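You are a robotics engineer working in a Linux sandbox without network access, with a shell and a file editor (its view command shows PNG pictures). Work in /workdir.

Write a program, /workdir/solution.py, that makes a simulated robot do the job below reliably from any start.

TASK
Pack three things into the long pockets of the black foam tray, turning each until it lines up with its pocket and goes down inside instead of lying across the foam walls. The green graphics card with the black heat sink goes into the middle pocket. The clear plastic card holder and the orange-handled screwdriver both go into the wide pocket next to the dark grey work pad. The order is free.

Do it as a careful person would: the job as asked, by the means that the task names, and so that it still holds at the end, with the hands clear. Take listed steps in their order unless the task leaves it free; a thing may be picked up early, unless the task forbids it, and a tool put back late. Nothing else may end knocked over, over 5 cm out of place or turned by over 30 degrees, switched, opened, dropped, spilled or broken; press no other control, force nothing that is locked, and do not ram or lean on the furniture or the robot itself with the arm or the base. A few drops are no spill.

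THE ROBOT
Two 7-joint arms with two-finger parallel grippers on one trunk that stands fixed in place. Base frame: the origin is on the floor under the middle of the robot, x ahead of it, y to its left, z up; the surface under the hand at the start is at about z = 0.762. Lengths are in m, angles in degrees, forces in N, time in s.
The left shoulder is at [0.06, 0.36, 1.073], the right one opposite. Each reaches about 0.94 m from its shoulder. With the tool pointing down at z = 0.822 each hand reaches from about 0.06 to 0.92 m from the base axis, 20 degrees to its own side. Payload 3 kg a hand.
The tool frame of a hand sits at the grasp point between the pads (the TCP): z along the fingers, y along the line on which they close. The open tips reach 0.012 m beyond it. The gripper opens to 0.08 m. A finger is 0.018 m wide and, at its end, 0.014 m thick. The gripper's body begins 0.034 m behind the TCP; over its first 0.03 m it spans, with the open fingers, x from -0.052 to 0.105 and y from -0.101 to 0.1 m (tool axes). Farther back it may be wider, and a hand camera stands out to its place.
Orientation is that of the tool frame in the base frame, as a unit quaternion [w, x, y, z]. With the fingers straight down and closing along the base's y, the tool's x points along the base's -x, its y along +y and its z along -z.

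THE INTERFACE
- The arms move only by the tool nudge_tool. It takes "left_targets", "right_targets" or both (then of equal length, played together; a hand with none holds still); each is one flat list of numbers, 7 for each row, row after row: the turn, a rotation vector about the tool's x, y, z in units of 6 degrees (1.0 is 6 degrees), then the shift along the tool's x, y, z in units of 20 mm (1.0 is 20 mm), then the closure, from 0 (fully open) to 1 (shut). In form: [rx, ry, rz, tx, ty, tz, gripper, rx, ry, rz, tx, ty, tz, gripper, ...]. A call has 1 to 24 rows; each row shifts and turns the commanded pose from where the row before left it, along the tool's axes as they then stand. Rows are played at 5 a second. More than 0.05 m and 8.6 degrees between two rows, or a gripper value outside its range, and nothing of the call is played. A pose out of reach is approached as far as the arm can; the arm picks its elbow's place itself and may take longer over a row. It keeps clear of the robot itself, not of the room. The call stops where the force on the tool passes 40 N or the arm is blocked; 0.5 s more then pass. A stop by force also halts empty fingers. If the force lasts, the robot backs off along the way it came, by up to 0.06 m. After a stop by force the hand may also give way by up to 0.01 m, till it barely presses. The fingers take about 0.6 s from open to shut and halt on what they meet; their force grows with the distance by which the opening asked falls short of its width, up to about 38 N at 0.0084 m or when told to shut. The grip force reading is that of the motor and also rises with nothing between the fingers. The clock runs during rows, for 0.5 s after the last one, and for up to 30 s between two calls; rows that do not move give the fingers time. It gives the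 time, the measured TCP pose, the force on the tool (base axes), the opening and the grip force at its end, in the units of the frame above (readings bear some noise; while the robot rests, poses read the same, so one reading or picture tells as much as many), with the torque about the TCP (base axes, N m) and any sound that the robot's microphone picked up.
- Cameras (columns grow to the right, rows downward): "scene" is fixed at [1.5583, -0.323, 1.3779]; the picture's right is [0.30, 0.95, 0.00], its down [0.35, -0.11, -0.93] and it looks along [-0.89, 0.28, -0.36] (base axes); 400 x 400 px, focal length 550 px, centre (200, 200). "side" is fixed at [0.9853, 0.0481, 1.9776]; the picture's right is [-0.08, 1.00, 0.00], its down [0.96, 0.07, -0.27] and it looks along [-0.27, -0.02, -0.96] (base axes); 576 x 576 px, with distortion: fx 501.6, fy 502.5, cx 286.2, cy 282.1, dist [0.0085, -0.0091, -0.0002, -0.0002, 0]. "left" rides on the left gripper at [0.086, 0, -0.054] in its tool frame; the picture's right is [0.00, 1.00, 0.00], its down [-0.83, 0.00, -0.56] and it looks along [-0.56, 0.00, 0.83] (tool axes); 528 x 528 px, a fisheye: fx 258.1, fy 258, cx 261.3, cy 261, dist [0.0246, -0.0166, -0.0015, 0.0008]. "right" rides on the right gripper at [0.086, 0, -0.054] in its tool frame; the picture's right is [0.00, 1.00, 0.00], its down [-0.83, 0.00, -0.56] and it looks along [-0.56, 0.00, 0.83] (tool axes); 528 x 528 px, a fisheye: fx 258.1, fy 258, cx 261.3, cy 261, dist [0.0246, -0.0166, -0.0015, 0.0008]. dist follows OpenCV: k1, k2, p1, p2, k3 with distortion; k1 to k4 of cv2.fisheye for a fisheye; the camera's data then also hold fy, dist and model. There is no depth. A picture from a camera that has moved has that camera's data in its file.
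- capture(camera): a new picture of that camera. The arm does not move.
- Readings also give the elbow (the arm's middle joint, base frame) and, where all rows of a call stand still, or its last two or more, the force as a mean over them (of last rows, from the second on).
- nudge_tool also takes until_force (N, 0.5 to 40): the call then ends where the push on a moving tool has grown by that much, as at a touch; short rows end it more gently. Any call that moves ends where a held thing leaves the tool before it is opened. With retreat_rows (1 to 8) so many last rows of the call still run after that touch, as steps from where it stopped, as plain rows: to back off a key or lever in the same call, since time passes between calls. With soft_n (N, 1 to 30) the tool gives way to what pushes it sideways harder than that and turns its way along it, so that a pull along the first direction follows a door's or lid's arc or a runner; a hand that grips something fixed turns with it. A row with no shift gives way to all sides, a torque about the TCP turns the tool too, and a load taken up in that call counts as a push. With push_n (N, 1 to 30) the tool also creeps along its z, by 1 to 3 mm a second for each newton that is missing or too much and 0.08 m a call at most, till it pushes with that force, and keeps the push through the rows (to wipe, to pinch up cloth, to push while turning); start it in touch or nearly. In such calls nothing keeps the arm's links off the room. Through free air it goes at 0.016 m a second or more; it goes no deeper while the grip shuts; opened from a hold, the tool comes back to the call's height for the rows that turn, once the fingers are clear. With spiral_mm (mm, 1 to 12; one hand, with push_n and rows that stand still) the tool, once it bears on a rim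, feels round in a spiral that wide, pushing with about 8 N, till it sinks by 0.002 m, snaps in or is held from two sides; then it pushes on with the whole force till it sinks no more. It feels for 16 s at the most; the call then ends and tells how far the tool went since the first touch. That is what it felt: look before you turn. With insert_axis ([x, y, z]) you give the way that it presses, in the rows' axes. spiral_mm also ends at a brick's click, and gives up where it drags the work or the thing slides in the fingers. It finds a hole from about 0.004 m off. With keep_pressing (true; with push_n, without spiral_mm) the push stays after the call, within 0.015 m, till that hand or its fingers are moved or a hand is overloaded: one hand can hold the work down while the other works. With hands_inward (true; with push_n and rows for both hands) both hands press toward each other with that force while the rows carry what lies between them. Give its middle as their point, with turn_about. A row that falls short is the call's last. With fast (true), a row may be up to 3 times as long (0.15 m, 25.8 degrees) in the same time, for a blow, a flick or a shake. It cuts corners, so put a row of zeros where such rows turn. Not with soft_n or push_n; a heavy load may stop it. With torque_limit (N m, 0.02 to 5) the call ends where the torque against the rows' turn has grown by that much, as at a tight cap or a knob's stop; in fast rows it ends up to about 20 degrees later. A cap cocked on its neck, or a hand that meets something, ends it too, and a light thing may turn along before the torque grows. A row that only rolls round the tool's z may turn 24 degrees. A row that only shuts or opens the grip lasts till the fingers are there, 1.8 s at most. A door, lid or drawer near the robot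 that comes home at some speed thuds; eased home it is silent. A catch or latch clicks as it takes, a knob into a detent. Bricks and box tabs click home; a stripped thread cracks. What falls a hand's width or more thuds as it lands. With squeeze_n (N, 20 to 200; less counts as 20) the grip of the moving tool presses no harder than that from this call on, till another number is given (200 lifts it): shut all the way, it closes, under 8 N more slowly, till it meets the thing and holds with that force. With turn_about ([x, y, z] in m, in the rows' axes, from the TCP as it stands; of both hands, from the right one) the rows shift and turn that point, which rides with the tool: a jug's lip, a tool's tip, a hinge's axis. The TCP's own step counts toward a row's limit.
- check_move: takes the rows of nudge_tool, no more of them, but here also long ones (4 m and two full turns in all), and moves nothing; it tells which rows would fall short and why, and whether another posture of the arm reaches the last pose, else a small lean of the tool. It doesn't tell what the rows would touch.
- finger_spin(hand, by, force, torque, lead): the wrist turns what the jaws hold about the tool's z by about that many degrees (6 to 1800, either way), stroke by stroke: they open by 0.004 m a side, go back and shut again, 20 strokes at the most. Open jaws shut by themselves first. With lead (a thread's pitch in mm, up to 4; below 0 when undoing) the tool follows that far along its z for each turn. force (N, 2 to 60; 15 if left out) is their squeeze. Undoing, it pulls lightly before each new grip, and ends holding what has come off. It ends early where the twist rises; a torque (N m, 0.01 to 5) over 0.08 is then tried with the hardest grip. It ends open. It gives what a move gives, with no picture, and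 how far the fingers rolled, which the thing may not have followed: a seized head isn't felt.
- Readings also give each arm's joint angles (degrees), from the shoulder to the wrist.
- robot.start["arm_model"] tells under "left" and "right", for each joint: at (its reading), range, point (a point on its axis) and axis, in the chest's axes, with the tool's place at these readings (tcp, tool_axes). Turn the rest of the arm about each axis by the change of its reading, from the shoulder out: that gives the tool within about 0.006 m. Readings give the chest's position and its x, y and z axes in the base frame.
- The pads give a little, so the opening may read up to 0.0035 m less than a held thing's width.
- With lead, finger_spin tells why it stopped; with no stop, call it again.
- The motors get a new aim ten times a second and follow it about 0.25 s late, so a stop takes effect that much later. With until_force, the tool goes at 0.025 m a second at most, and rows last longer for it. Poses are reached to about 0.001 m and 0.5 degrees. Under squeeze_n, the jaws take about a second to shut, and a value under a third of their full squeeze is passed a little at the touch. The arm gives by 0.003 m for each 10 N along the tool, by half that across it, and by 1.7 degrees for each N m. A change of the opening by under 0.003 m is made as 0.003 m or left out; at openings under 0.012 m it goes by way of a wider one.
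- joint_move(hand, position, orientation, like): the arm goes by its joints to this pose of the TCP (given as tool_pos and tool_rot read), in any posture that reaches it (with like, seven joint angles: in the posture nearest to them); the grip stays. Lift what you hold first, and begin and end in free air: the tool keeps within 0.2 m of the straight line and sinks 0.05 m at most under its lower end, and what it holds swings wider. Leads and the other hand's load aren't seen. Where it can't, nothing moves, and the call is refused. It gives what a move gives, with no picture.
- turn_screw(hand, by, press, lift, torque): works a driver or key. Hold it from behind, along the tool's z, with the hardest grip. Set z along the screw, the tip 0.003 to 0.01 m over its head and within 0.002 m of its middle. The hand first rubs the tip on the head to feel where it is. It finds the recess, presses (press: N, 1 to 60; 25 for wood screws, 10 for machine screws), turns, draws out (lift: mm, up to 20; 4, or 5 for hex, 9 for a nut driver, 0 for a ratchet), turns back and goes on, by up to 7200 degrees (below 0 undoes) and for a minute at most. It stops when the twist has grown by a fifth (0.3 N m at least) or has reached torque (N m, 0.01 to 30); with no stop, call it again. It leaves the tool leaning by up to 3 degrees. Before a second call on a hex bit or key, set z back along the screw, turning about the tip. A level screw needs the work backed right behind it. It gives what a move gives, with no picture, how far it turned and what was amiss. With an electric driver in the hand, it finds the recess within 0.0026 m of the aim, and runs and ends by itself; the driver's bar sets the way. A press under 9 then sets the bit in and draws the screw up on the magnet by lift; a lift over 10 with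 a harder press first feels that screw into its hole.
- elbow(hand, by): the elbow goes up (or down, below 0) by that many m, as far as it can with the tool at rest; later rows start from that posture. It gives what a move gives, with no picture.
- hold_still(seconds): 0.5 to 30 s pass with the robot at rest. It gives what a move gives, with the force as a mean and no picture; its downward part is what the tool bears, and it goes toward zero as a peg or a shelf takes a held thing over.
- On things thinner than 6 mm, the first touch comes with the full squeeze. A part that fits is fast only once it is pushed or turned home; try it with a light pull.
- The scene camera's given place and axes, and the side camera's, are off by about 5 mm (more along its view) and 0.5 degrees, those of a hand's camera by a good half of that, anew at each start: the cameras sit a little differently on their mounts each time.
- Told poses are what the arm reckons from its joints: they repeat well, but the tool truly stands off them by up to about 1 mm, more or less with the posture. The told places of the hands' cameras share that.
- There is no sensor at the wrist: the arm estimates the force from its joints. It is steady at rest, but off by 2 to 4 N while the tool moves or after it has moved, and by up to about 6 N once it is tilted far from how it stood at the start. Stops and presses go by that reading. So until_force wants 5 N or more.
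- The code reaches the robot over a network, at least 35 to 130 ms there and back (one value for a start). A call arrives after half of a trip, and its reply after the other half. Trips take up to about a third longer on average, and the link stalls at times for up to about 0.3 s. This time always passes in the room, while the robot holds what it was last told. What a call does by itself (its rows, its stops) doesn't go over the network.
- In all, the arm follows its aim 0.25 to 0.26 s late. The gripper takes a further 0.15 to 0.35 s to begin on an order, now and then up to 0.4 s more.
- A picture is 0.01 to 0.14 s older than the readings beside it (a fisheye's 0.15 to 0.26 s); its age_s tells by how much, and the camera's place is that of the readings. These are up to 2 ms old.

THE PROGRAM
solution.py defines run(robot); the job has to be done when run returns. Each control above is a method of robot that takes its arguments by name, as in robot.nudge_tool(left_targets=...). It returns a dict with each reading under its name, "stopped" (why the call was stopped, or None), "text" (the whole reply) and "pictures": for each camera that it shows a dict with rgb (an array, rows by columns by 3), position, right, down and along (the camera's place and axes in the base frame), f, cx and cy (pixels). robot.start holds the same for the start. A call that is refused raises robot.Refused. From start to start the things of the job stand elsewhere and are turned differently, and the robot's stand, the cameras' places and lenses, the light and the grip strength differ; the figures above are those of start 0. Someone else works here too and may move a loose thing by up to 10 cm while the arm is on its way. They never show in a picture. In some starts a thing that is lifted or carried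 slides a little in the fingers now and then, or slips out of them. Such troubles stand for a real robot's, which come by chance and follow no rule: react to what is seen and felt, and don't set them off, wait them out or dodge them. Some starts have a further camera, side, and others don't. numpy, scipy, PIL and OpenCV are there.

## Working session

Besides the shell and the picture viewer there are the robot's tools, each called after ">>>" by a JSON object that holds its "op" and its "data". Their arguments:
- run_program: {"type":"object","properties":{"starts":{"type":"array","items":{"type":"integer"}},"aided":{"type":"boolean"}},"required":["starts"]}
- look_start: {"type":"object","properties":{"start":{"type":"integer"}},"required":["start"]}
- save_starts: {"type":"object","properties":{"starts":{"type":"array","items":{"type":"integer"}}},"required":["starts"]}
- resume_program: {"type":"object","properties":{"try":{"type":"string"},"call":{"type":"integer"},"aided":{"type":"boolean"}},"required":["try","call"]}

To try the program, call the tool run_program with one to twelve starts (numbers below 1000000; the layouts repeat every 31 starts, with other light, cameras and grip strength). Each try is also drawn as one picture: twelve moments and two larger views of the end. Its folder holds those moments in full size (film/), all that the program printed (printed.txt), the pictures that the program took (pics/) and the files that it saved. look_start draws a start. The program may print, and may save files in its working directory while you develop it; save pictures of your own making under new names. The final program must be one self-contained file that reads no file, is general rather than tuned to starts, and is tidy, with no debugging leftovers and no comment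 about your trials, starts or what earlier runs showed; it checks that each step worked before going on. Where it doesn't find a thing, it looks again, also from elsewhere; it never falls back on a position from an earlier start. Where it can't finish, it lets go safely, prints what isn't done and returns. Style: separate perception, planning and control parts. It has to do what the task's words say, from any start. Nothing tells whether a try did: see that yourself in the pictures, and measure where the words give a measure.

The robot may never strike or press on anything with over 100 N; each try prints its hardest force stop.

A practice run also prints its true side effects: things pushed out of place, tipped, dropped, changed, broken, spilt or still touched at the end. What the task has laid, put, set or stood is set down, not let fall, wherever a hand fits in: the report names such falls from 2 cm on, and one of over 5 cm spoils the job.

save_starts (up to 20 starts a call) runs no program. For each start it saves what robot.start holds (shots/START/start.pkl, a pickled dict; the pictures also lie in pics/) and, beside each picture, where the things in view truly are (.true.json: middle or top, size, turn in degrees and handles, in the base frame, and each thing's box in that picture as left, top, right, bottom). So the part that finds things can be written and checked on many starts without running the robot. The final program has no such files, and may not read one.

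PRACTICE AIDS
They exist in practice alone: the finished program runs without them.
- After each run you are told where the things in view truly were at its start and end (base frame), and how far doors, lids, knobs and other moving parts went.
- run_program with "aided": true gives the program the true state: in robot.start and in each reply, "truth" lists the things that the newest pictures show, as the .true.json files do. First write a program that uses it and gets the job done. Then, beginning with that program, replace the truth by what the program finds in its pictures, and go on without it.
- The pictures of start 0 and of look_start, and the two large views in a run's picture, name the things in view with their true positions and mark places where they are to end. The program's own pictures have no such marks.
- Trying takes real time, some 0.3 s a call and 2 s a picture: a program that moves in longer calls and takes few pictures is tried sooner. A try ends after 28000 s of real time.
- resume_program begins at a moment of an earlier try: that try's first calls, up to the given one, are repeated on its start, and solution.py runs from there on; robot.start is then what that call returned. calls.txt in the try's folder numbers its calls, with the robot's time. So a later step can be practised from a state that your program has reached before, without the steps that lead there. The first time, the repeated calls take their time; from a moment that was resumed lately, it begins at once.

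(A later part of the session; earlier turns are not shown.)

```bash
cd /workdir/runs; for s in 8 4; do echo == $s; grep -v "raise_elbow" 008_start$s/trace.txt | sed -n '5,48p' | cut -c1-190; done
```

```text
== 8
[18s c4] look: #0 right tool [114.5, -83.2, 989.9] ypr[15.1, -0.1, 0.5] q [0.0, 24.0, 8.0, 99.0, -4.0, 58.0, 40.0] (0.0)
[18s c4] tray_offset: [-1.1, 1.3, 0.0] ypr[0.0, 0.0, 0.0] sc 0.63 (0.1)
[18s c4] plan_transfer: right cost 3.7 grasp [45.0, -3.0, 16.5] ypr[0.0, 8.0, 0.0] open 0.062 spot None (2.6)
[26s c7] look: #1 right tool [-157.4, 100.1, 836.7] ypr[-0.1, 8.2, 0.1] q [24.0, 48.0, 11.0, 82.0, -0.0, 52.0, 78.0] (0.0)
[26s c7] sight: graphics card True [-212.7, 104.8, 759.8] ypr[0.3, 0.0, 0.0] [0.55, 0.56, 0.56, 0.56, 0.55, 0.31, 0.55, 0.58, 0.58] (0.6)
[26s c7] plan_transfer: right cost 2.2 grasp [45.0, -3.0, 16.5] ypr[0.0, 8.0, 0.0] open 0.062 spot None (0.0)
[32s c9] creep: short 1.3 F [0.8, 0.0, -1.2] (0.0)
[33s c10] grip: False w 0.0592 (0.0)
Trouble with the graphics card: the fingers have not got it.
[41s c15] look: #2 right tool [-220.0, 101.8, 916.9] ypr[14.9, 0.1, 0.3] q [30.0, 39.0, 12.0, 86.0, -9.0, 56.0, 75.0] (0.0)
[41s c15] sight: graphics card True [-212.0, 104.2, 761.6] ypr[0.6, 0.0, 0.0] [0.56, 0.56, 0.57, 0.24, 0.24, 0.19, 0.57, 0.57, 0.57] (0.7)
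[41s c15] plan_transfer: right cost 3.5 grasp [45.0, -3.0, 16.5] ypr[0.0, 8.0, 0.0] open 0.062 spot None (2.4)
[47s c18] look: #3 right tool [-159.5, 101.6, 837.7] ypr[0.7, 8.2, 0.1] q [24.0, 48.0, 12.0, 81.0, -1.0, 53.0, 77.0] (0.0)
[47s c18] sight: graphics card True [-212.3, 104.2, 760.5] ypr[1.1, 0.0, 0.0] [0.55, 0.29, 0.29, 0.56, 0.55, 0.55, 0.55, 0.59, 0.59] (0.5)
[47s c18] plan_transfer: right cost 2.0 grasp [45.0, -3.0, 16.5] ypr[0.0, 8.0, 0.0] open 0.062 spot None (0.2)
[53s c20] creep: short 0.9 F [0.0, -0.2, 0.2] (0.0)
[55s c21] grip: False w 0.0592 (0.0)
Trouble with the graphics card: the fingers have not got it.
[63s c26] look: #4 right tool [-220.2, 100.6, 917.8] ypr[15.0, -0.4, -0.1] q [30.0, 39.0, 12.0, 86.0, -10.0, 57.0, 75.0] (0.0)
[63s c26] sight: graphics card True [-211.6, 104.4, 761.5] ypr[1.1, 0.0, 0.0] [0.56, 0.56, 0.56, 0.57, 0.2, 0.57, 0.56, 0.57, 0.57] (0.5)
[63s c26] plan_transfer: right cost 3.7 grasp [45.0, -3.0, 16.5] ypr[0.0, 0.0, 0.0] open 0.062 spot None (2.2)
[69s c29] look: #5 right tool [-167.4, 102.5, 838.0] ypr[1.2, 0.1, 0.0] q [29.0, 47.0, 8.0, 83.0, -8.0, 50.0, 84.0] (0.0)
[69s c29] sight: graphics card True [-212.0, 104.9, 760.3] ypr[1.2, 0.0, 0.0] [0.59, 0.58, 0.59, 0.25, 0.26, 0.19, 0.59, 0.6, 0.6] (0.6)
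[69s c29] plan_transfer: right cost 2.3 grasp [45.0, -3.0, 16.5] ypr[0.0, 0.0, 0.0] open 0.062 spot None (0.3)
[75s c31] creep: short 0.5 F [0.9, -1.9, -1.5] (0.0)
[77s c32] grip: True w 0.0455 (0.0)
[80s c34] look: #6 right tool [-167.7, 102.0, 836.1] ypr[1.2, 0.2, 0.4] q [29.0, 47.0, 8.0, 84.0, -7.0, 49.0, 83.0] (0.0)
[80s c34] check_held: graphics card change [-0.4, 0.2, 1.7] ypr[0.0, -4.2, 0.0] [0.48, 0.47, 0.46] w 0.0455 (0.2)
[91s c38] look: #7 right tool [44.2, -143.6, 931.6] ypr[-177.1, -12.7, 3.3] q [-32.0, 25.0, 42.0, 113.0, -10.0, 60.0, -123.0] (0.0)
[91s c38] check_held: graphics card change [-0.9, -0.5, 0.4] ypr[0.0, -6.8, 0.0] [0.54, 0.56, 0.56] w 0.0455 (0.2)
[91s c38] tray_offset: None (0.0)
Trouble with the graphics card: there is no free way for the right hand.
   stop c39: stopped in row 21 (right hand): the force on the tool changed by as mu F [0.6, 0.9, -2.4] w 0.0455 z 0.8422
   stop c40: stopped in row 4 (right hand): the force on the tool changed by as muc F [0.2, -0.5, -1.5] w 0.0455 z 0.8389
   stop c41: stopped in row 4 (right hand): the force on the tool changed by as muc F [0.3, -0.4, -1.7] w 0.0455 z 0.8356
   stop c42: stopped in row 3 (right hand): the force on the tool changed by as muc F [0.8, 0.4, -1.2] w 0.0455 z 0.8335
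   stop c43: stopped in row 4 (right hand): the force on the tool passed its limit  F [0.4, -0.7, -1.5] w 0.0455 z 0.8283
[102s c43] creep: short 66.3 F [0.4, -0.7, -1.5] (0.0)
[109s c45] creep: short 1.1 F [1.0, -1.3, -1.5] (0.0)
[123s c51] look: #8 right tool [86.9, -147.5, 1048.0] ypr[135.1, 0.4, -0.2] q [-30.0, 10.0, 38.0, 111.0, -8.0, 61.0, -79.0] (0.0)
[123s c51] sight: graphics card True [82.0, -141.8, 777.8] ypr[-176.8, 0.0, 0.0] [0.58, 0.38, 0.32, 0.33, 0.21, 0.26, 0.51, 0.6, 0.6, 0.53] (0.6)
[123s c51] plan_transfer: right cost 6.9 grasp [-37.0, 0.0, 3.0] ypr[-172.0, 38.0, 0.0] open 0.043 spot None (6.2)
[134s c54] look: #9 right tool [39.5, 128.5, 926.4] ypr[-174.4, 35.5, -0.2] q [9.0, 54.0, 29.0, 68.0, -65.0, 62.0, -84.0] (0.0)
[134s c54] sight: screwdriver True [105.4, 132.7, 873.2] ypr[-2.4, 2.5, 0.0] [0.67, 0.28, 0.67, 0.38, 0.67, 0.27, 0.67, 0.67, 0.68] (0.4)
== 4
[22s c6] look: #0 right tool [116.4, -83.3, 989.2] ypr[14.6, -0.3, 0.0] q [2.0, 24.0, 7.0, 98.0, -3.0, 58.0, 40.0] (0.0)
[22s c6] tray_offset: [0.4, 2.2, 0.0] ypr[-0.3, 0.0, 0.0] sc 0.66 (0.1)
[22s c6] plan_transfer: right cost 3.7 grasp [45.0, -3.0, 16.5] ypr[0.0, 8.0, 0.0] open 0.062 spot None (2.4)
[29s c9] look: #1 right tool [-159.7, 99.9, 840.4] ypr[1.2, 8.0, 0.3] q [25.0, 48.0, 10.0, 82.0, 0.0, 53.0, 76.0] (0.0)
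[29s c9] sight: graphics card True [-212.5, 103.6, 759.6] ypr[0.6, 0.0, 0.0] [0.54, 0.26, 0.25, 0.52, 0.55, 0.27, 0.51, 0.56, 0.56] (0.6)
[29s c9] plan_transfer: right cost 2.3 grasp [45.0, -3.0, 16.5] ypr[0.0, 8.0, 0.0] open 0.062 spot None (0.0)
[34s c11] creep: short 0.7 F [0.2, 0.1, 2.0] (0.0)
[37s c12] grip: False w 0.059 (0.0)
Trouble with the graphics card: the fingers have not got it.
[45s c17] look: #2 right tool [-220.0, 99.9, 917.6] ypr[15.2, -0.3, 0.1] q [31.0, 39.0, 11.0, 86.0, -9.0, 56.0, 74.0] (0.0)
[45s c17] sight: graphics card True [-211.7, 103.4, 761.6] ypr[0.2, 0.0, 0.0] [0.55, 0.55, 0.54, 0.14, 0.54, 0.23, 0.55, 0.55, 0.55] (0.6)
[45s c17] plan_transfer: right cost 3.7 grasp [45.0, -3.0, 16.5] ypr[0.0, 0.0, 0.0] open 0.062 spot None (2.3)
[51s c20] look: #3 right tool [-166.5, 99.5, 837.9] ypr[0.3, -0.1, -0.1] q [30.0, 47.0, 7.0, 84.0, -7.0, 50.0, 84.0] (0.0)
[51s c20] sight: graphics card True [-212.0, 102.9, 761.0] ypr[0.1, 0.0, 0.0] [0.59, 0.23, 0.27, 0.22, 0.59, 0.59, 0.59, 0.6, 0.59] (0.5)
[51s c20] plan_transfer: right cost 2.2 grasp [45.0, -3.0, 16.5] ypr[0.0, 0.0, 0.0] open 0.062 spot None (0.2)
[57s c22] creep: short 0.8 F [0.0, -2.6, 0.8] (0.0)
[59s c23] grip: True w 0.0455 (0.0)
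[62s c25] look: #4 right tool [-165.9, 97.9, 838.0] ypr[-0.1, 0.2, 0.0] q [30.0, 46.0, 6.0, 84.0, -6.0, 50.0, 84.0] (0.0)
[62s c25] check_held: graphics card change [0.6, 0.1, 1.6] ypr[0.0, -1.0, 0.0] [0.51, 0.5, 0.51] w 0.0455 (0.2)
[73s c29] look: #5 right tool [41.1, -145.4, 928.1] ypr[-174.8, -14.7, 1.4] q [-33.0, 26.0, 43.0, 113.0, -8.0, 59.0, -126.0] (0.0)
[73s c29] check_held: graphics card change [0.2, -0.2, -0.1] ypr[0.0, -4.9, 0.0] [0.56, 0.55, 0.55] w 0.0455 (0.1)
[73s c29] tray_offset: None (0.0)
Trouble with the graphics card: there is no free way for the right hand.
   stop c30: stopped in row 22 (right hand): the force on the tool changed by as mu F [-0.2, -1.2, 0.6] w 0.0455 z 0.8357
   stop c31: stopped in row 3 (right hand): the force on the tool changed by as muc F [1.2, -1.6, -0.6] w 0.0455 z 0.833
   stop c32: stopped in row 3 (right hand): the force on the tool changed by as muc F [-2.3, -1.6, -0.5] w 0.0455 z 0.8325
   stop c33: stopped in row 2 (right hand): the force on the tool changed by as muc F [-3.9, 0.6, 1.6] w 0.0455 z 0.8317
   stop c34: stopped in row 3 (right hand): the force on the tool changed by as muc F [-1.9, -2.5, -0.5] w 0.0455 z 0.8296
[83s c34] creep: short 67.6 F [-1.9, -2.5, -0.5] (0.0)
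[89s c36] creep: short 0.8 F [-0.1, -1.0, 1.3] (0.0)
[104s c42] look: #6 right tool [87.5, -141.7, 1048.7] ypr[150.2, -0.1, 0.4] q [-32.0, 13.0, 40.0, 109.0, -9.0, 62.0, -93.0] (0.0)
[104s c42] sight: graphics card True [80.6, -143.3, 776.0] ypr[-174.6, 0.0, 0.0] [0.61, 0.61, 0.6, 0.38, 0.57, 0.3, 0.54, 0.65, 0.66, 0.58] (0.7)
[104s c42] plan_transfer: right cost 6.4 grasp [-37.0, 0.0, 3.0] ypr[-176.0, 38.0, 0.0] open 0.043 spot None (5.7)
[115s c45] look: #7 right tool [35.4, 127.1, 926.5] ypr[-178.5, 35.7, -0.2] q [11.0, 56.0, 27.0, 64.0, -64.0, 66.0, -82.0] (0.0)
[115s c45] sight: screwdriver True [101.6, 128.8, 873.2] ypr[-2.5, 2.5, 0.0] [0.65, 0.36, 0.55, 0.4, 0.28, 0.65, 0.65, 0.65, 0.65] (0.4)
[115s c45] plan_transfer: right cost 4.2 grasp [-32.0, 0.0, 3.0] ypr[-176.0, 30.0, 0.0] open 0.043 spot None (0.3)
[121s c47] creep: short 0.6 F [-1.0, -2.4, 1.2] (0.0)
[123s c48] grip: True w 0.0312 (0.0)
[126s c50] look: #8 right tool [38.7, 127.8, 929.6] ypr[-178.2, 27.8, 0.4] q [10.0, 58.0, 30.0, 59.0, -56.0, 67.0, -88.0] (0.0)
[126s c50] check_held: screwdriver change [-0.7, 0.8, 0.8] ypr[0.3, -1.2, -0.1] [0.4, 0.38, 0.43] w 0.0312 (0.2)
[129s c52] look: #9 right tool [42.1, -0.7, 920.7] ypr[-179.4, 21.1, -0.1] q [-11.0, 37.0, 36.0, 98.0, -53.0, 53.0, -84.0] (0.0)
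[129s c52] check_held: screwdriver change [1.1, 0.5, 0.6] ypr[-0.3, -1.9, 0.2] [0.46, 0.48, 0.48] w 0.0312 (0.2)
[129s c52] tray_offset: [-3.5, -0.9, 0.0] ypr[0.1, 0.0, 0.0] sc 0.55 (0.0)
[131s c53] plan_descent: cost 1.2 thing [75.5, -1.5, 814.9] ypr[0.2, 10.8, -0.4] tool [43.8, -0.2, 824.9] ypr[-179.7, 7.8, 0.5] swing 15 (0.0)
```

```bash
cd /workdir/runs; grep -h "stop c" 008_start{6,8,11}/trace.txt | cut -c1-200; for s in 6 11; do echo == $s; grep -v "raise_elbow" 008_start$s/trace.txt | sed -n '7,100p' | grep -v "sight: screw" | cut -c1-170; done; sed -n 40,48p 008_start8/calls.txt | cut -c1-200
```

```text
   stop c99: stopped in row 13 (right hand): the arm was blocked (forearm on someth F [0.4, 1.1, -1.3] w 0.0192 z 0.8749
   stop c100: stopped in row 5 (right hand): the arm was blocked (forearm on somethi F [0.6, 0.9, -0.5] w 0.0192 z 0.8746
   stop c101: stopped in row 5 (right hand): the arm was blocked (forearm on somethi F [-1.2, 0.2, -0.4] w 0.0192 z 0.8731
   stop c102: stopped in row 5 (right hand): the arm was blocked (forearm on somethi F [-1.1, 0.7, -0.1] w 0.0192 z 0.873
   stop c103: stopped in row 5 (right hand): the arm was blocked (forearm on somethi F [0.1, 1.5, -0.9] w 0.0192 z 0.8723
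   stop c107: stopped in row 14 (right hand): the arm was blocked (forearm on someth F [-1.1, 1.0, -0.2] w 0.0192 z 0.8683
   stop c108: stopped in row 5 (right hand): the arm was blocked (forearm on somethi F [-0.3, -0.6, -0.2] w 0.0192 z 0.8693
   stop c109: stopped in row 6 (right hand): the arm was blocked (forearm on somethi F [-0.1, 1.8, -1.2] w 0.0192 z 0.8675
   stop c110: stopped in row 5 (right hand): the arm was blocked (forearm on somethi F [-0.1, 1.1, -0.5] w 0.0192 z 0.8682
   stop c111: stopped in row 5 (right hand): the arm was blocked (forearm on somethi F [-0.1, 1.1, -1.5] w 0.0192 z 0.8676
   stop c115: stopped in row 15 (right hand): the arm was blocked (forearm on someth F [-0.4, -0.7, -0.6] w 0.0192 z 0.864
   stop c116: stopped in row 5 (right hand): the arm was blocked (forearm on somethi F [-0.3, 0.4, 0.6] w 0.0192 z 0.8637
   stop c117: stopped in row 5 (right hand): the arm was blocked (forearm on somethi F [0.3, -0.6, -0.3] w 0.0192 z 0.8628
   stop c118: stopped in row 5 (right hand): the arm was blocked (forearm on somethi F [1.0, 0.5, -0.4] w 0.0192 z 0.8626
   stop c119: stopped in row 5 (right hand): the arm was blocked (forearm on somethi F [0.7, 0.8, -0.8] w 0.0192 z 0.863
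   stop c123: stopped in row 16 (right hand): the arm was blocked (forearm on someth F [0.2, 0.5, -1.3] w 0.0192 z 0.8593
   stop c124: stopped in row 6 (right hand): the arm was blocked (forearm on somethi F [0.5, 0.3, -0.5] w 0.0192 z 0.8588
   stop c125: stopped in row 5 (right hand): the arm was blocked (forearm on somethi F [0.3, 0.0, -0.6] w 0.0192 z 0.8578
   stop c126: stopped in row 5 (right hand): the arm was blocked (forearm on somethi F [0.0, -1.1, -0.8] w 0.0192 z 0.8587
   stop c127: stopped in row 5 (right hand): the arm was blocked (forearm on somethi F [0.4, 0.3, 0.5] w 0.0192 z 0.8582
   stop c129: stopped in row 17 (right hand): the arm was blocked (forearm on someth F [-1.3, 0.6, -0.8] w 0.0192 z 0.854
   stop c130: stopped in row 5 (right hand): the arm was blocked (forearm on somethi F [-0.7, 0.0, -1.0] w 0.0192 z 0.8559
   stop c131: stopped in row 5 (right hand): the arm was blocked (forearm on somethi F [-0.1, 0.9, -1.8] w 0.0192 z 0.8561
   stop c132: stopped in row 5 (right hand): the arm was blocked (forearm on somethi F [0.1, 0.1, -1.3] w 0.0192 z 0.8575
   stop c133: stopped in row 5 (right hand): the arm was blocked (forearm on somethi F [-0.5, -0.6, -0.4] w 0.0192 z 0.8577
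   stop c39: stopped in row 21 (right hand): the force on the tool changed by as mu F [0.6, 0.9, -2.4] w 0.0455 z 0.8422
   stop c40: stopped in row 4 (right hand): the force on the tool changed by as muc F [0.2, -0.5, -1.5] w 0.0455 z 0.8389
   stop c41: stopped in row 4 (right hand): the force on the tool changed by as muc F [0.3, -0.4, -1.7] w 0.0455 z 0.8356
   stop c42: stopped in row 3 (right hand): the force on the tool changed by as muc F [0.8, 0.4, -1.2] w 0.0455 z 0.8335
   stop c43: stopped in row 4 (right hand): the force on the tool passed its limit  F [0.4, -0.7, -1.5] w 0.0455 z 0.8283
   stop c70: stopped in row 24 (right hand): the force on the tool passed its limit F [-0.1, -0.4, -2.2] w 0.0307 z 0.8241
   stop c71: stopped in row 4 (right hand): the force on the tool changed by as muc F [-0.7, -1.1, -2.2] w 0.0307 z 0.8253
   stop c72: stopped in row 2 (right hand): the force on the tool passed its limit  F [1.4, 3.3, -2.1] w 0.0307 z 0.8254
   stop c97: stopped in row 21 (right hand): the arm was blocked (forearm on someth F [-1.2, -0.5, -2.6] w 0.0192 z 0.8465
   stop c98: stopped in row 6 (right hand): the arm was blocked (forearm on somethi F [0.0, 0.5, -1.8] w 0.0192 z 0.8458
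   stop c99: stopped in row 6 (right hand): the arm was blocked (forearm on somethi F [-0.1, 0.4, -1.6] w 0.0192 z 0.8431
   stop c100: stopped in row 6 (right hand): the arm was blocked (forearm on somethi F [0.3, 0.6, -2.8] w 0.0192 z 0.8431
   stop c101: stopped in row 6 (right hand): the arm was blocked (forearm on somethi F [1.3, -0.3, -2.0] w 0.0192 z 0.8428
   stop c105: stopped in row 24 (right hand): the arm was blocked (forearm on someth F [0.1, 0.0, -2.4] w 0.0192 z 0.838
   stop c107: stopped in row 1 (right hand): the arm was blocked (forearm on somethi F [0.6, 0.3, -2.6] w 0.0411 z 0.8378
   stop c64: stopped in row 3 (right hand): the force on the tool changed by as muc F [-0.6, 0.8, -1.3] w 0.0308 z 0.8288
   stop c65: stopped in row 3 (right hand): the force on the tool changed by as muc F [0.1, -0.2, -1.1] w 0.0308 z 0.8292
   stop c103: stopped in row 16 (right hand): the arm was blocked (forearm on someth F [-1.7, 0.9, -0.4] w 0.0195 z 0.86
   stop c104: stopped in row 5 (right hand): the arm was blocked (forearm on somethi F [-1.5, 0.2, -1.5] w 0.0195 z 0.8604
   stop c105: stopped in row 5 (right hand): the arm was blocked (forearm on somethi F [-0.9, 1.2, -1.0] w 0.0195 z 0.8591
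   stop c106: stopped in row 5 (right hand): the arm was blocked (forearm on somethi F [-0.6, 1.6, -0.1] w 0.0195 z 0.8584
   stop c107: stopped in row 5 (right hand): the arm was blocked (forearm on somethi F [-0.9, 0.4, -1.3] w 0.0195 z 0.8589
   stop c111: stopped in row 17 (right hand): the arm was blocked (forearm on someth F [-0.1, 0.0, -0.9] w 0.0195 z 0.8528
   stop c112: stopped in row 5 (right hand): the arm was blocked (forearm on somethi F [-0.7, 0.4, 0.7] w 0.0195 z 0.8509
   stop c113: stopped in row 5 (right hand): the arm was blocked (forearm on somethi F [-0.6, 0.5, 0.3] w 0.0195 z 0.8508
   stop c114: stopped in row 5 (right hand): the arm was blocked (forearm on somethi F [0.2, -0.1, -0.9] w 0.0195 z 0.8493
   stop c115: stopped in row 5 (right hand): the arm was blocked (forearm on somethi F [-0.5, 1.3, -0.4] w 0.0195 z 0.8498
   stop c119: stopped in row 19 (right hand): the arm was blocked (forearm on someth F [-0.5, 0.6, -1.3] w 0.0195 z 0.844
   stop c120: stopped in row 6 (right hand): the arm was blocked (forearm on somethi F [-0.1, 0.1, -1.2] w 0.0195 z 0.8429
   stop c121: stopped in row 5 (right hand): the arm was blocked (forearm on somethi F [-0.2, 1.1, -1.0] w 0.0195 z 0.8429
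   stop c122: stopped in row 5 (right hand): the arm was blocked (forearm on somethi F [0.5, 0.8, -0.4] w 0.0195 z 0.8422
   stop c123: stopped in row 5 (right hand): the arm was blocked (forearm on somethi F [-0.7, 0.8, -1.0] w 0.0195 z 0.841
   stop c127: stopped in row 23 (right hand): the arm was blocked (forearm on someth F [-1.2, 0.0, -0.3] w 0.0195 z 0.8362
   stop c128: stopped in row 7 (right hand): the arm was blocked (forearm on somethi F [-0.3, -0.7, 0.0] w 0.0195 z 0.8345
   stop c129: stopped in row 7 (right hand): the arm was blocked (forearm on somethi F [-0.7, -0.6, -0.5] w 0.0195 z 0.834
   stop c130: stopped in row 7 (right hand): the arm was blocked (forearm on somethi F [-0.1, 0.0, -0.8] w 0.0195 z 0.8333
   stop c131: stopped in row 7 (right hand): the arm was blocked (forearm on somethi F [-0.4, 0.6, -0.3] w 0.0195 z 0.8351
   stop c133: stopped in row 22 (right hand): the arm was blocked (forearm on someth F [-1.3, 1.8, -1.0] w 0.0195 z 0.8302
   stop c134: stopped in row 5 (right hand): the arm was blocked (forearm on somethi F [-1.5, 0.4, -1.0] w 0.0195 z 0.83
   stop c135: stopped in row 5 (right hand): the arm was blocked (forearm on somethi F [-2.3, 0.6, -1.4] w 0.0195 z 0.8301
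   stop c136: stopped in row 4 (right hand): the arm was blocked (forearm on somethi F [-2.2, 2.0, -1.9] w 0.0195 z 0.8302
   stop c137: stopped in row 4 (right hand): the arm was blocked (forearm on somethi F [-1.9, 2.1, -3.0] w 0.0195 z 0.8302
== 6
[21s c6] plan_transfer: right cost 3.9 grasp [45.0, -3.0, 16.5] ypr[0.0, 0.0, 0.0] open 0.062 spot None (2.2)
[28s c9] look: #1 right tool [-166.5, 102.0, 837.8] ypr[0.2, -0.2, 0.1] q [32.0, 57.0, 6.0, 65.0, -7.0, 58.0, 84.0] (0.0)
[28s c9] sight: graphics card True [-209.6, 107.2, 760.5] ypr[0.3, 0.0, 0.0] [0.6, 0.6, 0.6, 0.6, 0.18, 0.6, 0.6, 0.62, 0.62] (0.7)
[28s c9] plan_transfer: right cost 2.5 grasp [45.0, -3.0, 16.5] ypr[0.0, 0.0, 0.0] open 0.062 spot None (0.3)
[34s c11] creep: short 0.4 F [0.2, 0.1, 1.5] (0.0)
[36s c12] grip: True w 0.0455 (0.0)
[39s c14] look: #2 right tool [-163.6, 104.9, 836.6] ypr[0.2, 0.1, 0.4] q [32.0, 58.0, 6.0, 64.0, -6.0, 58.0, 83.0] (0.0)
[39s c14] check_held: graphics card change [0.6, -1.0, 1.3] ypr[0.0, 0.8, 0.0] [0.48, 0.49, 0.49] w 0.0455 (0.2)
[49s c18] look: #3 right tool [45.6, -145.9, 930.4] ypr[-178.2, -17.6, 2.6] q [-31.0, 36.0, 47.0, 101.0, -14.0, 66.0, -117.0] (0.0)
[49s c18] check_held: graphics card change [-0.4, -0.0, -0.7] ypr[0.0, -0.2, 0.0] [0.46, 0.48, 0.47] w 0.0455 (0.2)
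[49s c18] tray_offset: None (0.0)
[56s c21] plan_descent: cost 1.9 thing [82.3, -145.7, 802.3] ypr[-177.5, -17.3, 2.5] tool [44.2, -144.6, 831.9] ypr[-177.6, -17.9, 2.5] swing 0 (0.0)
[62s c23] creep: short 0.3 F [0.1, 1.2, -1.6] (0.0)
[68s c25] creep: short 0.9 F [-0.7, 0.8, -2.0] (0.0)
[70s c27] look: #4 right tool [46.6, -146.6, 931.4] ypr[-177.3, -17.8, 2.4] q [-31.0, 36.0, 47.0, 101.0, -14.0, 67.0, -119.0] (0.0)
[70s c27] sight: graphics card True [85.3, -143.7, 768.6] ypr[-174.3, 0.9, -8.3] [0.47, 0.48, 0.25, 0.49, 0.49, 0.17, 0.5, 0.53, 0.57, 0.54] (0.6)
[70s c27] plan_transfer: None (2.9)
Trouble with the graphics card: no hand can take it as it lies.
[79s c31] look: #5 right tool [52.0, -138.5, 1013.0] ypr[179.6, 0.0, -0.3] q [-32.0, 22.0, 49.0, 106.0, -19.0, 60.0, -110.0] (0.0)
[79s c31] sight: graphics card True [83.4, -144.5, 786.4] ypr[-175.2, 0.2, 8.7] [0.54, 0.21, 0.54, 0.27, 0.3, 0.29, 0.55, 0.61, 0.61, 0.58] (0.5)
[79s c31] plan_transfer: right cost 9.4 grasp [-42.0, 0.0, 3.0] ypr[-174.2, 37.6, -10.1] open 0.06 spot None (4.6)
[88s c34] look: #6 right tool [32.4, 117.7, 925.6] ypr[-176.8, 34.8, -10.1] q [13.0, 58.0, 24.0, 61.0, -63.0, 53.0, -84.0] (0.0)
[88s c34] plan_transfer: right cost 6.4 grasp [-32.0, 0.0, 3.0] ypr[-179.9, 44.4, -11.2] open 0.043 spot None (1.8)
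[98s c37] creep: short 1.6 F [2.4, -1.4, 3.6] (0.0)
[99s c38] grip: True w 0.0307 (0.0)
[103s c40] look: #7 right tool [40.0, 118.3, 922.2] ypr[177.1, 41.9, -11.3] q [16.0, 60.0, 21.0, 59.0, -69.0, 57.0, -75.0] (0.0)
[103s c40] check_held: screwdriver change [-0.4, -0.2, 2.1] ypr[0.0, 1.8, -0.0] [0.56, 0.53, 0.5] w 0.0307 (0.2)
[105s c42] look: #8 right tool [63.1, -2.4, 926.3] ypr[179.1, 32.2, -0.1] q [3.0, 42.0, 25.0, 86.0, -59.0, 56.0, -79.0] (0.0)
[105s c42] check_held: screwdriver change [1.7, 0.0, 1.6] ypr[0.3, -3.7, -0.3] [0.64, 0.62, 0.62] w 0.0307 (0.2)
[105s c42] tray_offset: [1.2, -1.4, 0.0] ypr[0.3, 0.0, 0.0] sc 0.58 (0.0)
[107s c43] plan_descent: cost 1.3 thing [81.1, -1.5, 816.6] ypr[-2.4, 10.9, 0.1] tool [47.2, -0.2, 827.9] ypr[178.0, 16.7, -0.2] swing 19 (0.0)
[114s c45] creep: short 1.0 F [-0.4, -0.1, -0.2] (0.0)
[120s c47] creep: short 1.2 F [0.0, 0.2, -0.2] (0.0)
[122s c49] look: #9 right tool [49.1, -3.6, 925.5] ypr[177.8, 16.2, -0.1] q [-5.0, 45.0, 34.0, 83.0, -46.0, 59.0, -89.0] (0.0)
[122s c49] plan_transfer: left cost 7.7 grasp [-29.0, -8.0, 35.0] ypr[90.0, 0.0, 0.0] open 0.045 spot [-229.8, 122.6, 762.0] ypr[-60.0, 0.0, 0.0] (2.9)
[140s c55] look: #10 left tool [-231.7, 324.4, 858.1] ypr[12.7, -0.2, 0.0] q [10.0, 47.0, -6.0, 80.0, 6.0, 53.0, -30.0] (0.0)
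[140s c55] sight: card holder True [-216.9, 299.8, 761.9] ypr[-77.6, 0.0, 0.0] [0.75, 0.75, 0.31, 0.75, 0.5, 0.33, 0.75, 0.76, 0.75] (0.5)
[140s c55] plan_transfer: left cost 6.3 grasp [-29.0, -8.0, 35.0] ypr[90.0, 0.0, 0.0] open 0.045 spot [-229.8, 122.6, 762.0] ypr[-60.0, 0.0, 0.0] (0.4)
[146s c57] creep: short 0.9 F [-0.2, -2.8, 1.5] (0.0)
[148s c58] grip: True w 0.0192 (0.0)
[151s c60] look: #11 left tool [-231.1, 326.0, 856.9] ypr[12.7, 0.1, -0.3] q [9.0, 48.0, -6.0, 79.0, 6.0, 54.0, -30.0] (0.0)
[151s c60] check_held: card holder change [0.7, -0.7, -0.3] ypr[0.0, -2.1, 0.0] [0.41, 0.36, 0.36] w 0.0192 (0.2)
[154s c61] plan_descent: cost 0.0 thing [-229.8, 122.6, 762.0] ypr[-60.0, 0.0, 0.0] tool [-250.9, 144.7, 797.7] ypr[30.0, 2.1, 0.0] swing None (0.0)
[158s c62] creep: short 0.4 F [0.4, -1.4, 1.7] (0.0)
[163s c64] creep: short 0.4 F [-0.3, -2.7, 0.3] (0.0)
[164s c66] look: #12 left tool [-249.1, 145.2, 857.8] ypr[29.8, 1.9, 0.1] q [25.0, 30.0, -9.0, 110.0, 6.0, 42.0, -2.0] (0.0)
[164s c66] sight: card holder True [-231.2, 122.4, 762.6] ypr[-60.3, 0.0, 0.0] [0.78, 0.78, 0.5, 0.32, 0.3, 0.77, 0.78, 0.78, 0.78] (0.6)
[164s c66] plan_transfer: right cost 4.4 grasp [-29.0, -8.0, 35.0] ypr[90.0, -16.0, 0.0] open 0.045 spot None (1.5)
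[178s c71] look: #13 right tool [-265.3, 135.8, 855.3] ypr[29.6, -15.8, 0.0] q [23.0, 63.0, 39.0, 64.0, -56.0, 62.0, 85.0] (0.0)
[178s c71] sight: card holder True [-241.5, 214.9, 762.0] ypr[-60.2, 0.0, 0.0] [0.47, 0.32, 0.34, 0.21, 0.32, 0.19, 0.11, 0.47, 0.38] (0.6)
[178s c71] plan_transfer: left cost 7.7 grasp [-29.0, -8.0, 35.0] ypr[90.0, 0.0, 0.0] open 0.045 spot [-229.8, 84.7, 762.0] ypr[-60.0, 0.0, 0.0] (1.5)
[191s c75] look: #14 left tool [-262.1, 235.9, 857.9] ypr[29.8, 0.1, 0.3] q [-0.0, 34.0, 11.0, 103.0, -9.0, 43.0, 0.0] (0.0)
[191s c75] sight: card holder True [-240.9, 215.3, 762.3] ypr[-60.8, 0.0, 0.0] [0.78, 0.78, 0.51, 0.34, 0.32, 0.25, 0.78, 0.78, 0.78] (0.6)
[191s c75] plan_transfer: left cost 6.2 grasp [-29.0, -8.0, 35.0] ypr[90.0, 0.0, 0.0] open 0.045 spot [-229.8, 84.7, 762.0] ypr[-60.0, 0.0, 0.0] (0.5)
[197s c77] creep: short 0.9 F [-0.6, -3.2, 0.5] (0.0)
[198s c78] grip: True w 0.0192 (0.0)
[202s c80] look: #15 left tool [-262.8, 237.0, 857.3] ypr[29.3, -0.1, -0.0] q [-0.0, 34.0, 11.0, 103.0, -9.0, 43.0, -0.0] (0.0)
[202s c80] check_held: card holder change [0.1, -0.4, 0.4] ypr[0.0, -1.3, 0.0] [0.38, 0.25, 0.25] w 0.0192 (0.2)
[205s c81] plan_descent: cost 0.0 thing [-229.8, 84.7, 762.0] ypr[-60.0, 0.0, 0.0] tool [-251.3, 106.2, 798.4] ypr[30.0, 1.3, 0.0] swing None (0.0)
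[209s c82] creep: short 0.4 F [0.4, -3.3, 1.8] (0.0)
[213s c84] creep: short 0.8 F [-0.8, -2.6, 0.6] (0.0)
[214s c86] look: #16 left tool [-249.9, 105.8, 858.8] ypr[30.1, 1.4, -0.1] q [6.0, 27.0, 14.0, 115.0, -10.0, 40.0, 12.0] (0.0)
[214s c86] sight: card holder True [-229.6, 84.2, 762.2] ypr[-60.0, 0.0, 0.0] [0.78, 0.78, 0.46, 0.35, 0.79, 0.29, 0.78, 0.78, 0.78] (0.6)
[214s c86] plan_transfer: right cost 4.1 grasp [-29.0, -8.0, 35.0] ypr[90.0, -8.0, 0.0] open 0.045 spot None (1.8)
[226s c89] look: #17 right tool [-256.2, 101.6, 855.7] ypr[29.8, -7.9, 0.0] q [18.0, 58.0, 38.0, 74.0, -46.0, 59.0, 80.0] (0.0)
[226s c89] sight: card holder True [-228.7, 85.7, 761.6] ypr[-59.9, 0.0, 0.0] [0.77, 0.76, 0.5, 0.36, 0.77, 0.3, 0.76, 0.77, 0.77] (0.6)
[226s c89] plan_transfer: right cost 2.6 grasp [-29.0, -8.0, 35.0] ypr[90.0, -8.0, 0.0] open 0.045 spot None (0.3)
[232s c91] creep: short 0.4 F [0.6, 0.5, 0.3] (0.0)
[233s c92] grip: True w 0.0192 (0.0)
[237s c94] look: #18 right tool [-256.8, 103.3, 856.2] ypr[30.4, -8.2, -0.3] q [19.0, 58.0, 38.0, 73.0, -46.0, 60.0, 80.0] (0.0)
[237s c94] check_held: card holder change [1.1, -1.1, 0.1] ypr[0.0, 0.2, -0.0] [0.35, 0.33, 0.33] w 0.0192 (0.2)
[243s c97] look: #19 right tool [174.2, -9.5, 913.0] ypr[88.9, -8.6, -4.5] q [-18.0, 62.0, 48.0, 65.0, -46.0, 61.0, -17.0] (0.0)
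[243s c97] check_held: card holder change [0.5, -0.0, -0.1] ypr[-0.0, 0.3, -0.0] [0.44, 0.41, 0.41] w 0.0192 (0.2)
[243s c97] tray_offset: None (0.0)
[245s c98] plan_descent: cost 2.4 thing [210.4, -0.4, 796.4] ypr[-1.4, -5.1, 1.1] tool [177.2, -6.7, 828.6] ypr[89.5, -9.6, -5.2] swing 0 (0.0)
   stop c99: stopped in row 13 (right hand): the arm was blocked (forearm on someth F [0.4, 1.1, -1.3] w 0.0192 z 0.8749
   stop c100: stopped in row 5 (right hand): the arm was blocked (forearm on somethi F [0.6, 0.9, -0.5] w 0.0192 z 0.8746
   stop c101: stopped in row 5 (right hand): the arm was blocked (forearm on somethi F [-1.2, 0.2, -0.4] w 0.0192 z 0.8731
   stop c102: stopped in row 5 (right hand): the arm was blocked (forearm on somethi F [-1.1, 0.7, -0.1] w 0.0192 z 0.873
   stop c103: stopped in row 5 (right hand): the arm was blocked (forearm on somethi F [0.1, 1.5, -0.9] w 0.0192 z 0.8723
[254s c103] creep: short 43.5 F [0.1, 1.5, -0.9] (0.0)
[257s c105] look: #20 right tool [177.5, -7.0, 913.9] ypr[89.2, -9.6, -5.1] q [-17.0, 61.0, 45.0, 65.0, -43.0, 59.0, -18.0] (0.0)
[257s c105] check_held: card holder change [0.0, 0.5, -0.0] ypr[-0.0, -0.1, 0.0] [0.43, 0.43, 0.42] w 0.0192 (0.2)
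[257s c105] tray_offset: None (0.0)
[258s c106] plan_descent: cost 2.4 thing [208.2, -1.2, 795.5] ypr[-1.8, -4.5, 0.2] tool [175.7, -6.7, 828.3] ypr[88.9, -8.6, -4.5] swing 0 (0.0)
   stop c107: stopped in row 14 (right hand): the arm was blocked (forearm on someth F [-1.1, 1.0, -0.2] w 0.0192 z 0.8683
   stop c108: stopped in row 5 (right hand): the arm was blocked (forearm on somethi F [-0.3, -0.6, -0.2] w 0.0192 z 0.8693
   stop c109: stopped in row 6 (right hand): the arm was blocked (forearm on somethi F [-0.1, 1.8, -1.2] w 0.0192 z 0.8675
   stop c110: stopped in row 5 (right hand): the arm was blocked (forearm on somethi F [-0.1, 1.1, -0.5] w 0.0192 z 0.8682
   stop c111: stopped in row 5 (right hand): the arm was blocked (forearm on somethi F [-0.1, 1.1, -1.5] w 0.0192 z 0.8676
[268s c111] creep: short 39.4 F [-0.1, 1.1, -1.5] (0.0)
[271s c113] look: #21 right tool [175.3, -7.0, 913.1] ypr[88.9, -8.4, -4.7] q [-15.0, 60.0, 42.0, 64.0, -40.0, 60.0, -18.0] (0.0)
== 11
[19s c5] plan_transfer: right cost 3.7 grasp [45.0, -3.0, 16.5] ypr[0.0, 8.0, 0.0] open 0.062 spot None (2.3)
[26s c8] look: #1 right tool [-159.8, 97.0, 838.1] ypr[-0.6, 7.9, 0.2] q [28.0, 47.0, 7.0, 83.0, 4.0, 51.0, 76.0] (0.0)
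[26s c8] sight: graphics card True [-212.0, 105.0, 760.3] ypr[0.5, 0.0, 0.0] [0.54, 0.54, 0.23, 0.53, 0.24, 0.17, 0.54, 0.56, 0.57] (0.6)
[26s c8] plan_transfer: right cost 2.3 grasp [45.0, -3.0, 16.5] ypr[0.0, 8.0, 0.0] open 0.062 spot None (0.0)
[32s c10] creep: short 1.2 F [0.0, 0.0, 2.3] (0.0)
[33s c11] grip: False w 0.0593 (0.0)
Trouble with the graphics card: the fingers have not got it.
[41s c16] look: #2 right tool [-219.7, 101.6, 918.2] ypr[15.0, 0.1, 0.1] q [35.0, 38.0, 6.0, 85.0, -5.0, 56.0, 72.0] (0.0)
[41s c16] sight: graphics card True [-211.4, 105.3, 761.7] ypr[0.4, 0.0, 0.0] [0.58, 0.58, 0.58, 0.59, 0.15, 0.57, 0.58, 0.58, 0.58] (0.5)
[41s c16] plan_transfer: right cost 3.7 grasp [45.0, -3.0, 16.5] ypr[0.0, 8.0, 0.0] open 0.062 spot None (2.1)
[47s c19] look: #3 right tool [-159.1, 102.4, 837.5] ypr[0.6, 8.2, -0.2] q [28.0, 48.0, 6.0, 81.0, 4.0, 53.0, 75.0] (0.0)
[47s c19] sight: graphics card True [-212.3, 105.4, 759.9] ypr[0.9, 0.0, 0.0] [0.54, 0.27, 0.29, 0.54, 0.55, 0.55, 0.53, 0.57, 0.56] (0.6)
[47s c19] plan_transfer: right cost 2.2 grasp [45.0, -3.0, 16.5] ypr[0.0, 8.0, 0.0] open 0.062 spot None (0.2)
[54s c21] creep: short 1.1 F [0.2, 1.6, 3.4] (0.0)
[55s c22] grip: False w 0.0593 (0.0)
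[60s c24] creep: short 1.9 F [-1.5, -0.2, -0.8] (0.0)
Trouble with the graphics card: the fingers have not got it.
[63s c27] look: #4 right tool [-220.4, 100.6, 917.8] ypr[15.1, 0.2, 0.2] q [34.0, 38.0, 8.0, 86.0, -5.0, 56.0, 73.0] (0.0)
[63s c27] sight: graphics card True [-211.7, 105.1, 761.6] ypr[1.0, 0.0, 0.0] [0.59, 0.59, 0.58, 0.59, 0.21, 0.15, 0.59, 0.59, 0.59] (0.5)
[63s c27] plan_transfer: right cost 3.6 grasp [45.0, -3.0, 16.5] ypr[0.0, 8.0, 0.0] open 0.062 spot None (2.2)
[69s c30] look: #5 right tool [-159.2, 102.6, 836.9] ypr[1.0, 7.9, -0.3] q [28.0, 49.0, 7.0, 80.0, 3.0, 53.0, 75.0] (0.0)
[69s c30] sight: graphics card True [-212.6, 105.3, 760.1] ypr[1.6, 0.0, 0.0] [0.56, 0.27, 0.55, 0.27, 0.56, 0.56, 0.56, 0.58, 0.57] (0.7)
[69s c30] plan_transfer: right cost 2.1 grasp [45.0, -3.0, 16.5] ypr[0.0, 8.0, 0.0] open 0.062 spot None (0.3)
[76s c32] creep: short 2.3 F [-1.3, -0.6, 2.8] (0.0)
[78s c33] grip: True w 0.0456 (0.0)
[81s c34] creep: short 3.6 F [-1.4, -1.4, -2.6] (0.0)
[81s c35] look: #6 right tool [-160.4, 102.1, 832.6] ypr[1.3, 7.8, -0.3] q [28.0, 49.0, 7.0, 80.0, 3.0, 53.0, 75.0] (0.0)
[81s c35] check_held: graphics card change [-1.2, 0.4, -0.4] ypr[0.0, -2.1, 0.0] [0.52, 0.52, 0.53] w 0.0456 (0.2)
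[97s c40] look: #7 right tool [42.8, -141.6, 921.3] ypr[-179.0, -3.8, 0.2] q [-8.0, 17.0, 18.0, 120.0, -3.0, 46.0, -125.0] (0.0)
[97s c40] check_held: graphics card change [-0.8, -0.3, 1.2] ypr[0.0, -0.5, 0.0] [0.53, 0.47, 0.5] w 0.0456 (0.2)
[97s c40] tray_offset: None (0.0)
[104s c43] plan_descent: cost 1.3 thing [84.7, -145.5, 795.4] ypr[-179.0, -13.4, 0.0] tool [46.6, -143.0, 822.5] ypr[-179.0, -2.8, 0.0] swing 0 (0.0)
[110s c45] creep: short 0.7 F [-2.2, 1.3, 3.2] (0.0)
[118s c47] creep: short 3.3 F [-1.5, 0.1, -0.7] (0.0)
[119s c49] look: #8 right tool [46.5, -142.5, 918.8] ypr[-179.1, -3.3, 0.3] q [-9.0, 17.0, 18.0, 120.0, -4.0, 45.0, -124.0] (0.0)
[119s c49] sight: graphics card True [83.7, -144.1, 776.4] ypr[179.9, 0.0, 0.0] [0.56, 0.25, 0.19, 0.11, 0.15, 0.53, 0.54, 0.61, 0.61, 0.58] (0.6)
[119s c49] plan_transfer: right cost 6.4 grasp [-37.0, 0.0, 3.0] ypr[-176.0, 38.0, 0.0] open 0.043 spot None (5.7)
[132s c54] look: #9 right tool [36.7, 131.3, 926.5] ypr[-178.9, 35.3, -0.1] q [24.0, 53.0, 6.0, 64.0, -46.0, 59.0, -86.0] (0.0)
[132s c54] plan_transfer: right cost 5.9 grasp [-37.0, 0.0, 3.0] ypr[176.9, 37.9, -5.1] open 0.043 spot None (1.3)
[140s c56] creep: short 0.8 F [-0.2, 1.7, -1.1] (0.0)
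[141s c57] grip: True w 0.0312 (0.0)
[144s c59] look: #10 right tool [32.8, 132.6, 927.5] ypr[175.0, 35.4, -4.7] q [24.0, 52.0, 5.0, 66.0, -46.0, 57.0, -81.0] (0.0)
[144s c59] check_held: screwdriver change [0.5, 0.1, 0.8] ypr[0.6, 1.4, -0.5] [0.54, 0.57, 0.57] w 0.0312 (0.2)
[147s c61] look: #11 right tool [55.1, 1.7, 925.1] ypr[-178.3, 25.1, 0.5] q [11.0, 32.0, 9.0, 99.0, -40.0, 45.0, -90.0] (0.0)
[147s c61] check_held: screwdriver change [-0.5, 0.0, 2.1] ypr[-0.1, 1.6, 0.1] [0.64, 0.64, 0.66] w 0.0312 (0.2)
[147s c61] tray_offset: [-0.8, 2.2, 0.0] ypr[0.2, 0.0, 0.0] sc 0.60 (0.0)
[149s c62] plan_descent: cost 1.1 thing [82.2, 0.2, 813.8] ypr[0.5, 10.4, -0.2] tool [45.1, 0.1, 826.1] ypr[-178.9, 12.9, 0.0] swing 12 (0.0)
   stop c64: stopped in row 3 (right hand): the force on the tool changed by as muc F [-0.6, 0.8, -1.3] w 0.0308 z 0.8288
   stop c65: stopped in row 3 (right hand): the force on the tool changed by as muc F [0.1, -0.2, -1.1] w 0.0308 z 0.8292
[158s c66] creep: short 1.2 F [-1.5, 0.4, 1.7] (0.0)
[164s c68] creep: short 1.3 F [-1.3, 0.6, -1.8] (0.0)
[166s c70] look: #12 right tool [43.4, 1.3, 923.2] ypr[-179.2, 12.4, 0.1] q [3.0, 33.0, 18.0, 96.0, -28.0, 49.0, -100.0] (0.0)
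[166s c70] plan_transfer: left cost 7.0 grasp [-29.0, -8.0, 35.0] ypr[90.0, 0.0, 0.0] open 0.045 spot [-229.8, 122.6, 762.0] ypr[-80.0, 0.0, 0.0] (3.8)
[184s c75] look: #13 left tool [-273.4, 342.8, 857.7] ypr[-4.0, -0.1, 0.0] q [4.0, 38.0, 0.0, 96.0, -0.0, 46.0, -44.0] (0.0)
[184s c75] sight: card holder True [-266.7, 316.5, 761.6] ypr[-93.0, 0.0, 0.0] [0.76, 0.53, 0.32, 0.23, 0.35, 0.28, 0.76, 0.76, 0.76] (0.6)
[184s c75] plan_transfer: left cost 5.5 grasp [-29.0, -8.0, 35.0] ypr[90.0, 0.0, 0.0] open 0.045 spot [-229.8, 122.6, 762.0] ypr[-80.0, 0.0, 0.0] (0.7)
[190s c77] creep: short 0.5 F [1.1, 0.6, -0.8] (0.0)
[192s c78] grip: True w 0.0191 (0.0)
[195s c80] look: #14 left tool [-273.1, 346.4, 857.1] ypr[-3.2, -0.1, 0.1] q [4.0, 38.0, 1.0, 95.0, -1.0, 46.0, -43.0] (0.0)
[195s c80] check_held: card holder change [-0.7, -0.4, 0.9] ypr[-0.0, 0.4, -0.0] [0.44, 0.34, 0.35] w 0.0191 (0.2)
[199s c81] plan_descent: cost 0.0 thing [-229.8, 122.6, 762.0] ypr[-80.0, 0.0, 0.0] tool [-243.4, 150.0, 798.9] ypr[10.0, -0.4, 0.0] swing None (0.0)
[203s c82] creep: short 0.6 F [0.5, -0.4, -0.1] (0.0)
[208s c84] creep: short 0.5 F [1.2, 0.8, -1.1] (0.0)
[209s c86] look: #15 left tool [-243.3, 150.1, 859.2] ypr[9.9, -0.7, 0.1] q [19.0, 26.0, 2.0, 116.0, -1.0, 37.0, -14.0] (0.0)
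[209s c86] sight: card holder True [-229.9, 123.0, 762.0] ypr[-80.2, 0.0, 0.0] [0.73, 0.73, 0.47, 0.33, 0.26, 0.29, 0.73, 0.73, 0.73] (0.5)
[209s c86] plan_transfer: right cost 3.3 grasp [-29.0, -8.0, 35.0] ypr[90.0, 0.0, 0.0] open 0.045 spot None (2.3)
[224s c91] look: #16 right tool [-240.5, 151.1, 857.6] ypr[9.8, -0.2, 0.1] q [18.0, 61.0, 39.0, 66.0, -38.0, 65.0, 93.0] (0.0)
[224s c91] sight: card holder True [-278.8, 97.1, 761.7] ypr[-80.3, 0.0, 0.0] [0.83, 0.84, 0.5, 0.3, 0.83, 0.83, 0.3, 0.84, 0.84] (0.5)
[224s c91] plan_transfer: right cost 2.4 grasp [-29.0, -8.0, 35.0] ypr[90.0, 0.0, 0.0] open 0.045 spot None (0.6)
[227s c93] look: #17 right tool [-292.2, 124.6, 856.8] ypr[9.2, -0.1, -0.2] q [18.0, 56.0, 40.0, 77.0, -38.0, 61.0, 99.0] (0.0)
[227s c93] sight: card holder True [-279.1, 96.8, 761.8] ypr[-80.5, 0.0, 0.0] [0.71, 0.45, 0.31, 0.73, 0.74, 0.3, 0.72, 0.72, 0.73] (0.7)
[227s c93] plan_transfer: right cost 1.9 grasp [-29.0, -8.0, 35.0] ypr[90.0, 0.0, 0.0] open 0.045 spot None (0.1)
[233s c95] creep: short 0.9 F [0.1, 1.0, -0.2] (0.0)
[235s c96] grip: True w 0.0195 (0.0)
[238s c98] look: #18 right tool [-291.9, 123.4, 856.5] ypr[9.3, -0.0, -0.2] q [18.0, 56.0, 40.0, 77.0, -38.0, 60.0, 99.0] (0.0)
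[238s c98] check_held: card holder change [-1.5, -0.3, -0.1] ypr[0.0, -0.4, 0.0] [0.44, 0.44, 0.32] w 0.0195 (0.2)
[245s c101] look: #19 right tool [202.9, -8.0, 911.5] ypr[90.6, 0.5, 2.6] q [-18.0, 65.0, 49.0, 54.0, -42.0, 78.0, -26.0] (0.0)
[245s c101] check_held: card holder change [-0.2, 0.2, -0.4] ypr[0.0, 1.0, -0.0] [0.51, 0.44, 0.46] w 0.0195 (0.2)
[245s c101] tray_offset: [1.8, -2.1, 0.0] ypr[-0.1, 0.0, 0.0] sc 0.40 (0.0)
[247s c102] plan_descent: cost 1.8 thing [230.1, -2.3, 786.7] ypr[0.8, 2.4, -1.0] tool [202.6, -11.8, 822.6] ypr[90.8, 0.4, 2.4] swing 0 (0.0)
   stop c103: stopped in row 16 (right hand): the arm was blocked (forearm on someth F [-1.7, 0.9, -0.4] w 0.0195 z 0.86
   stop c104: stopped in row 5 (right hand): the arm was blocked (forearm on somethi F [-1.5, 0.2, -1.5] w 0.0195 z 0.8604
   stop c105: stopped in row 5 (right hand): the arm was blocked (forearm on somethi F [-0.9, 1.2, -1.0] w 0.0195 z 0.8591
   stop c106: stopped in row 5 (right hand): the arm was blocked (forearm on somethi F [-0.6, 1.6, -0.1] w 0.0195 z 0.8584
   stop c107: stopped in row 5 (right hand): the arm was blocked (forearm on somethi F [-0.9, 0.4, -1.3] w 0.0195 z 0.8589
[257s c107] creep: short 36.7 F [-0.9, 0.4, -1.3] (0.0)
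[260s c109] look: #20 right tool [202.2, -11.1, 915.3] ypr[91.0, 0.6, 2.4] q [-19.0, 64.0, 48.0, 56.0, -42.0, 77.0, -26.0] (0.0)
[260s c109] check_held: card holder change [-0.1, -0.1, 0.0] ypr[-0.0, 0.0, -0.0] [0.5, 0.45, 0.5] w 0.0195 (0.2)
[260s c109] tray_offset: [-0.7, -0.2, 0.0] ypr[0.0, 0.0, 0.0] sc 0.39 (0.0)
[262s c110] plan_descent: cost 1.7 thing [229.6, -1.8, 786.7] ypr[0.4, 2.5, -1.6] tool [202.0, -10.9, 822.7] ypr[90.5, 0.9, 2.5] swing 0 (0.0)
   stop c111: stopped in row 17 (right hand): the arm was blocked (forearm on someth F [-0.1, 0.0, -0.9] w 0.0195 z 0.8528
   stop c112: stopped in row 5 (right hand): the arm was blocked (forearm on somethi F [-0.7, 0.4, 0.7] w 0.0195 z 0.8509
40 97.7 s nudge_tool
41 99.1 s nudge_tool
42 100.4 s nudge_tool
43 101.8 s nudge_tool
44 103.4 s nudge_tool
45 108.7 s nudge_tool
46 114.3 s nudge_tool
47 117.4 s nudge_tool
48 120.0 s nudge_tool
```

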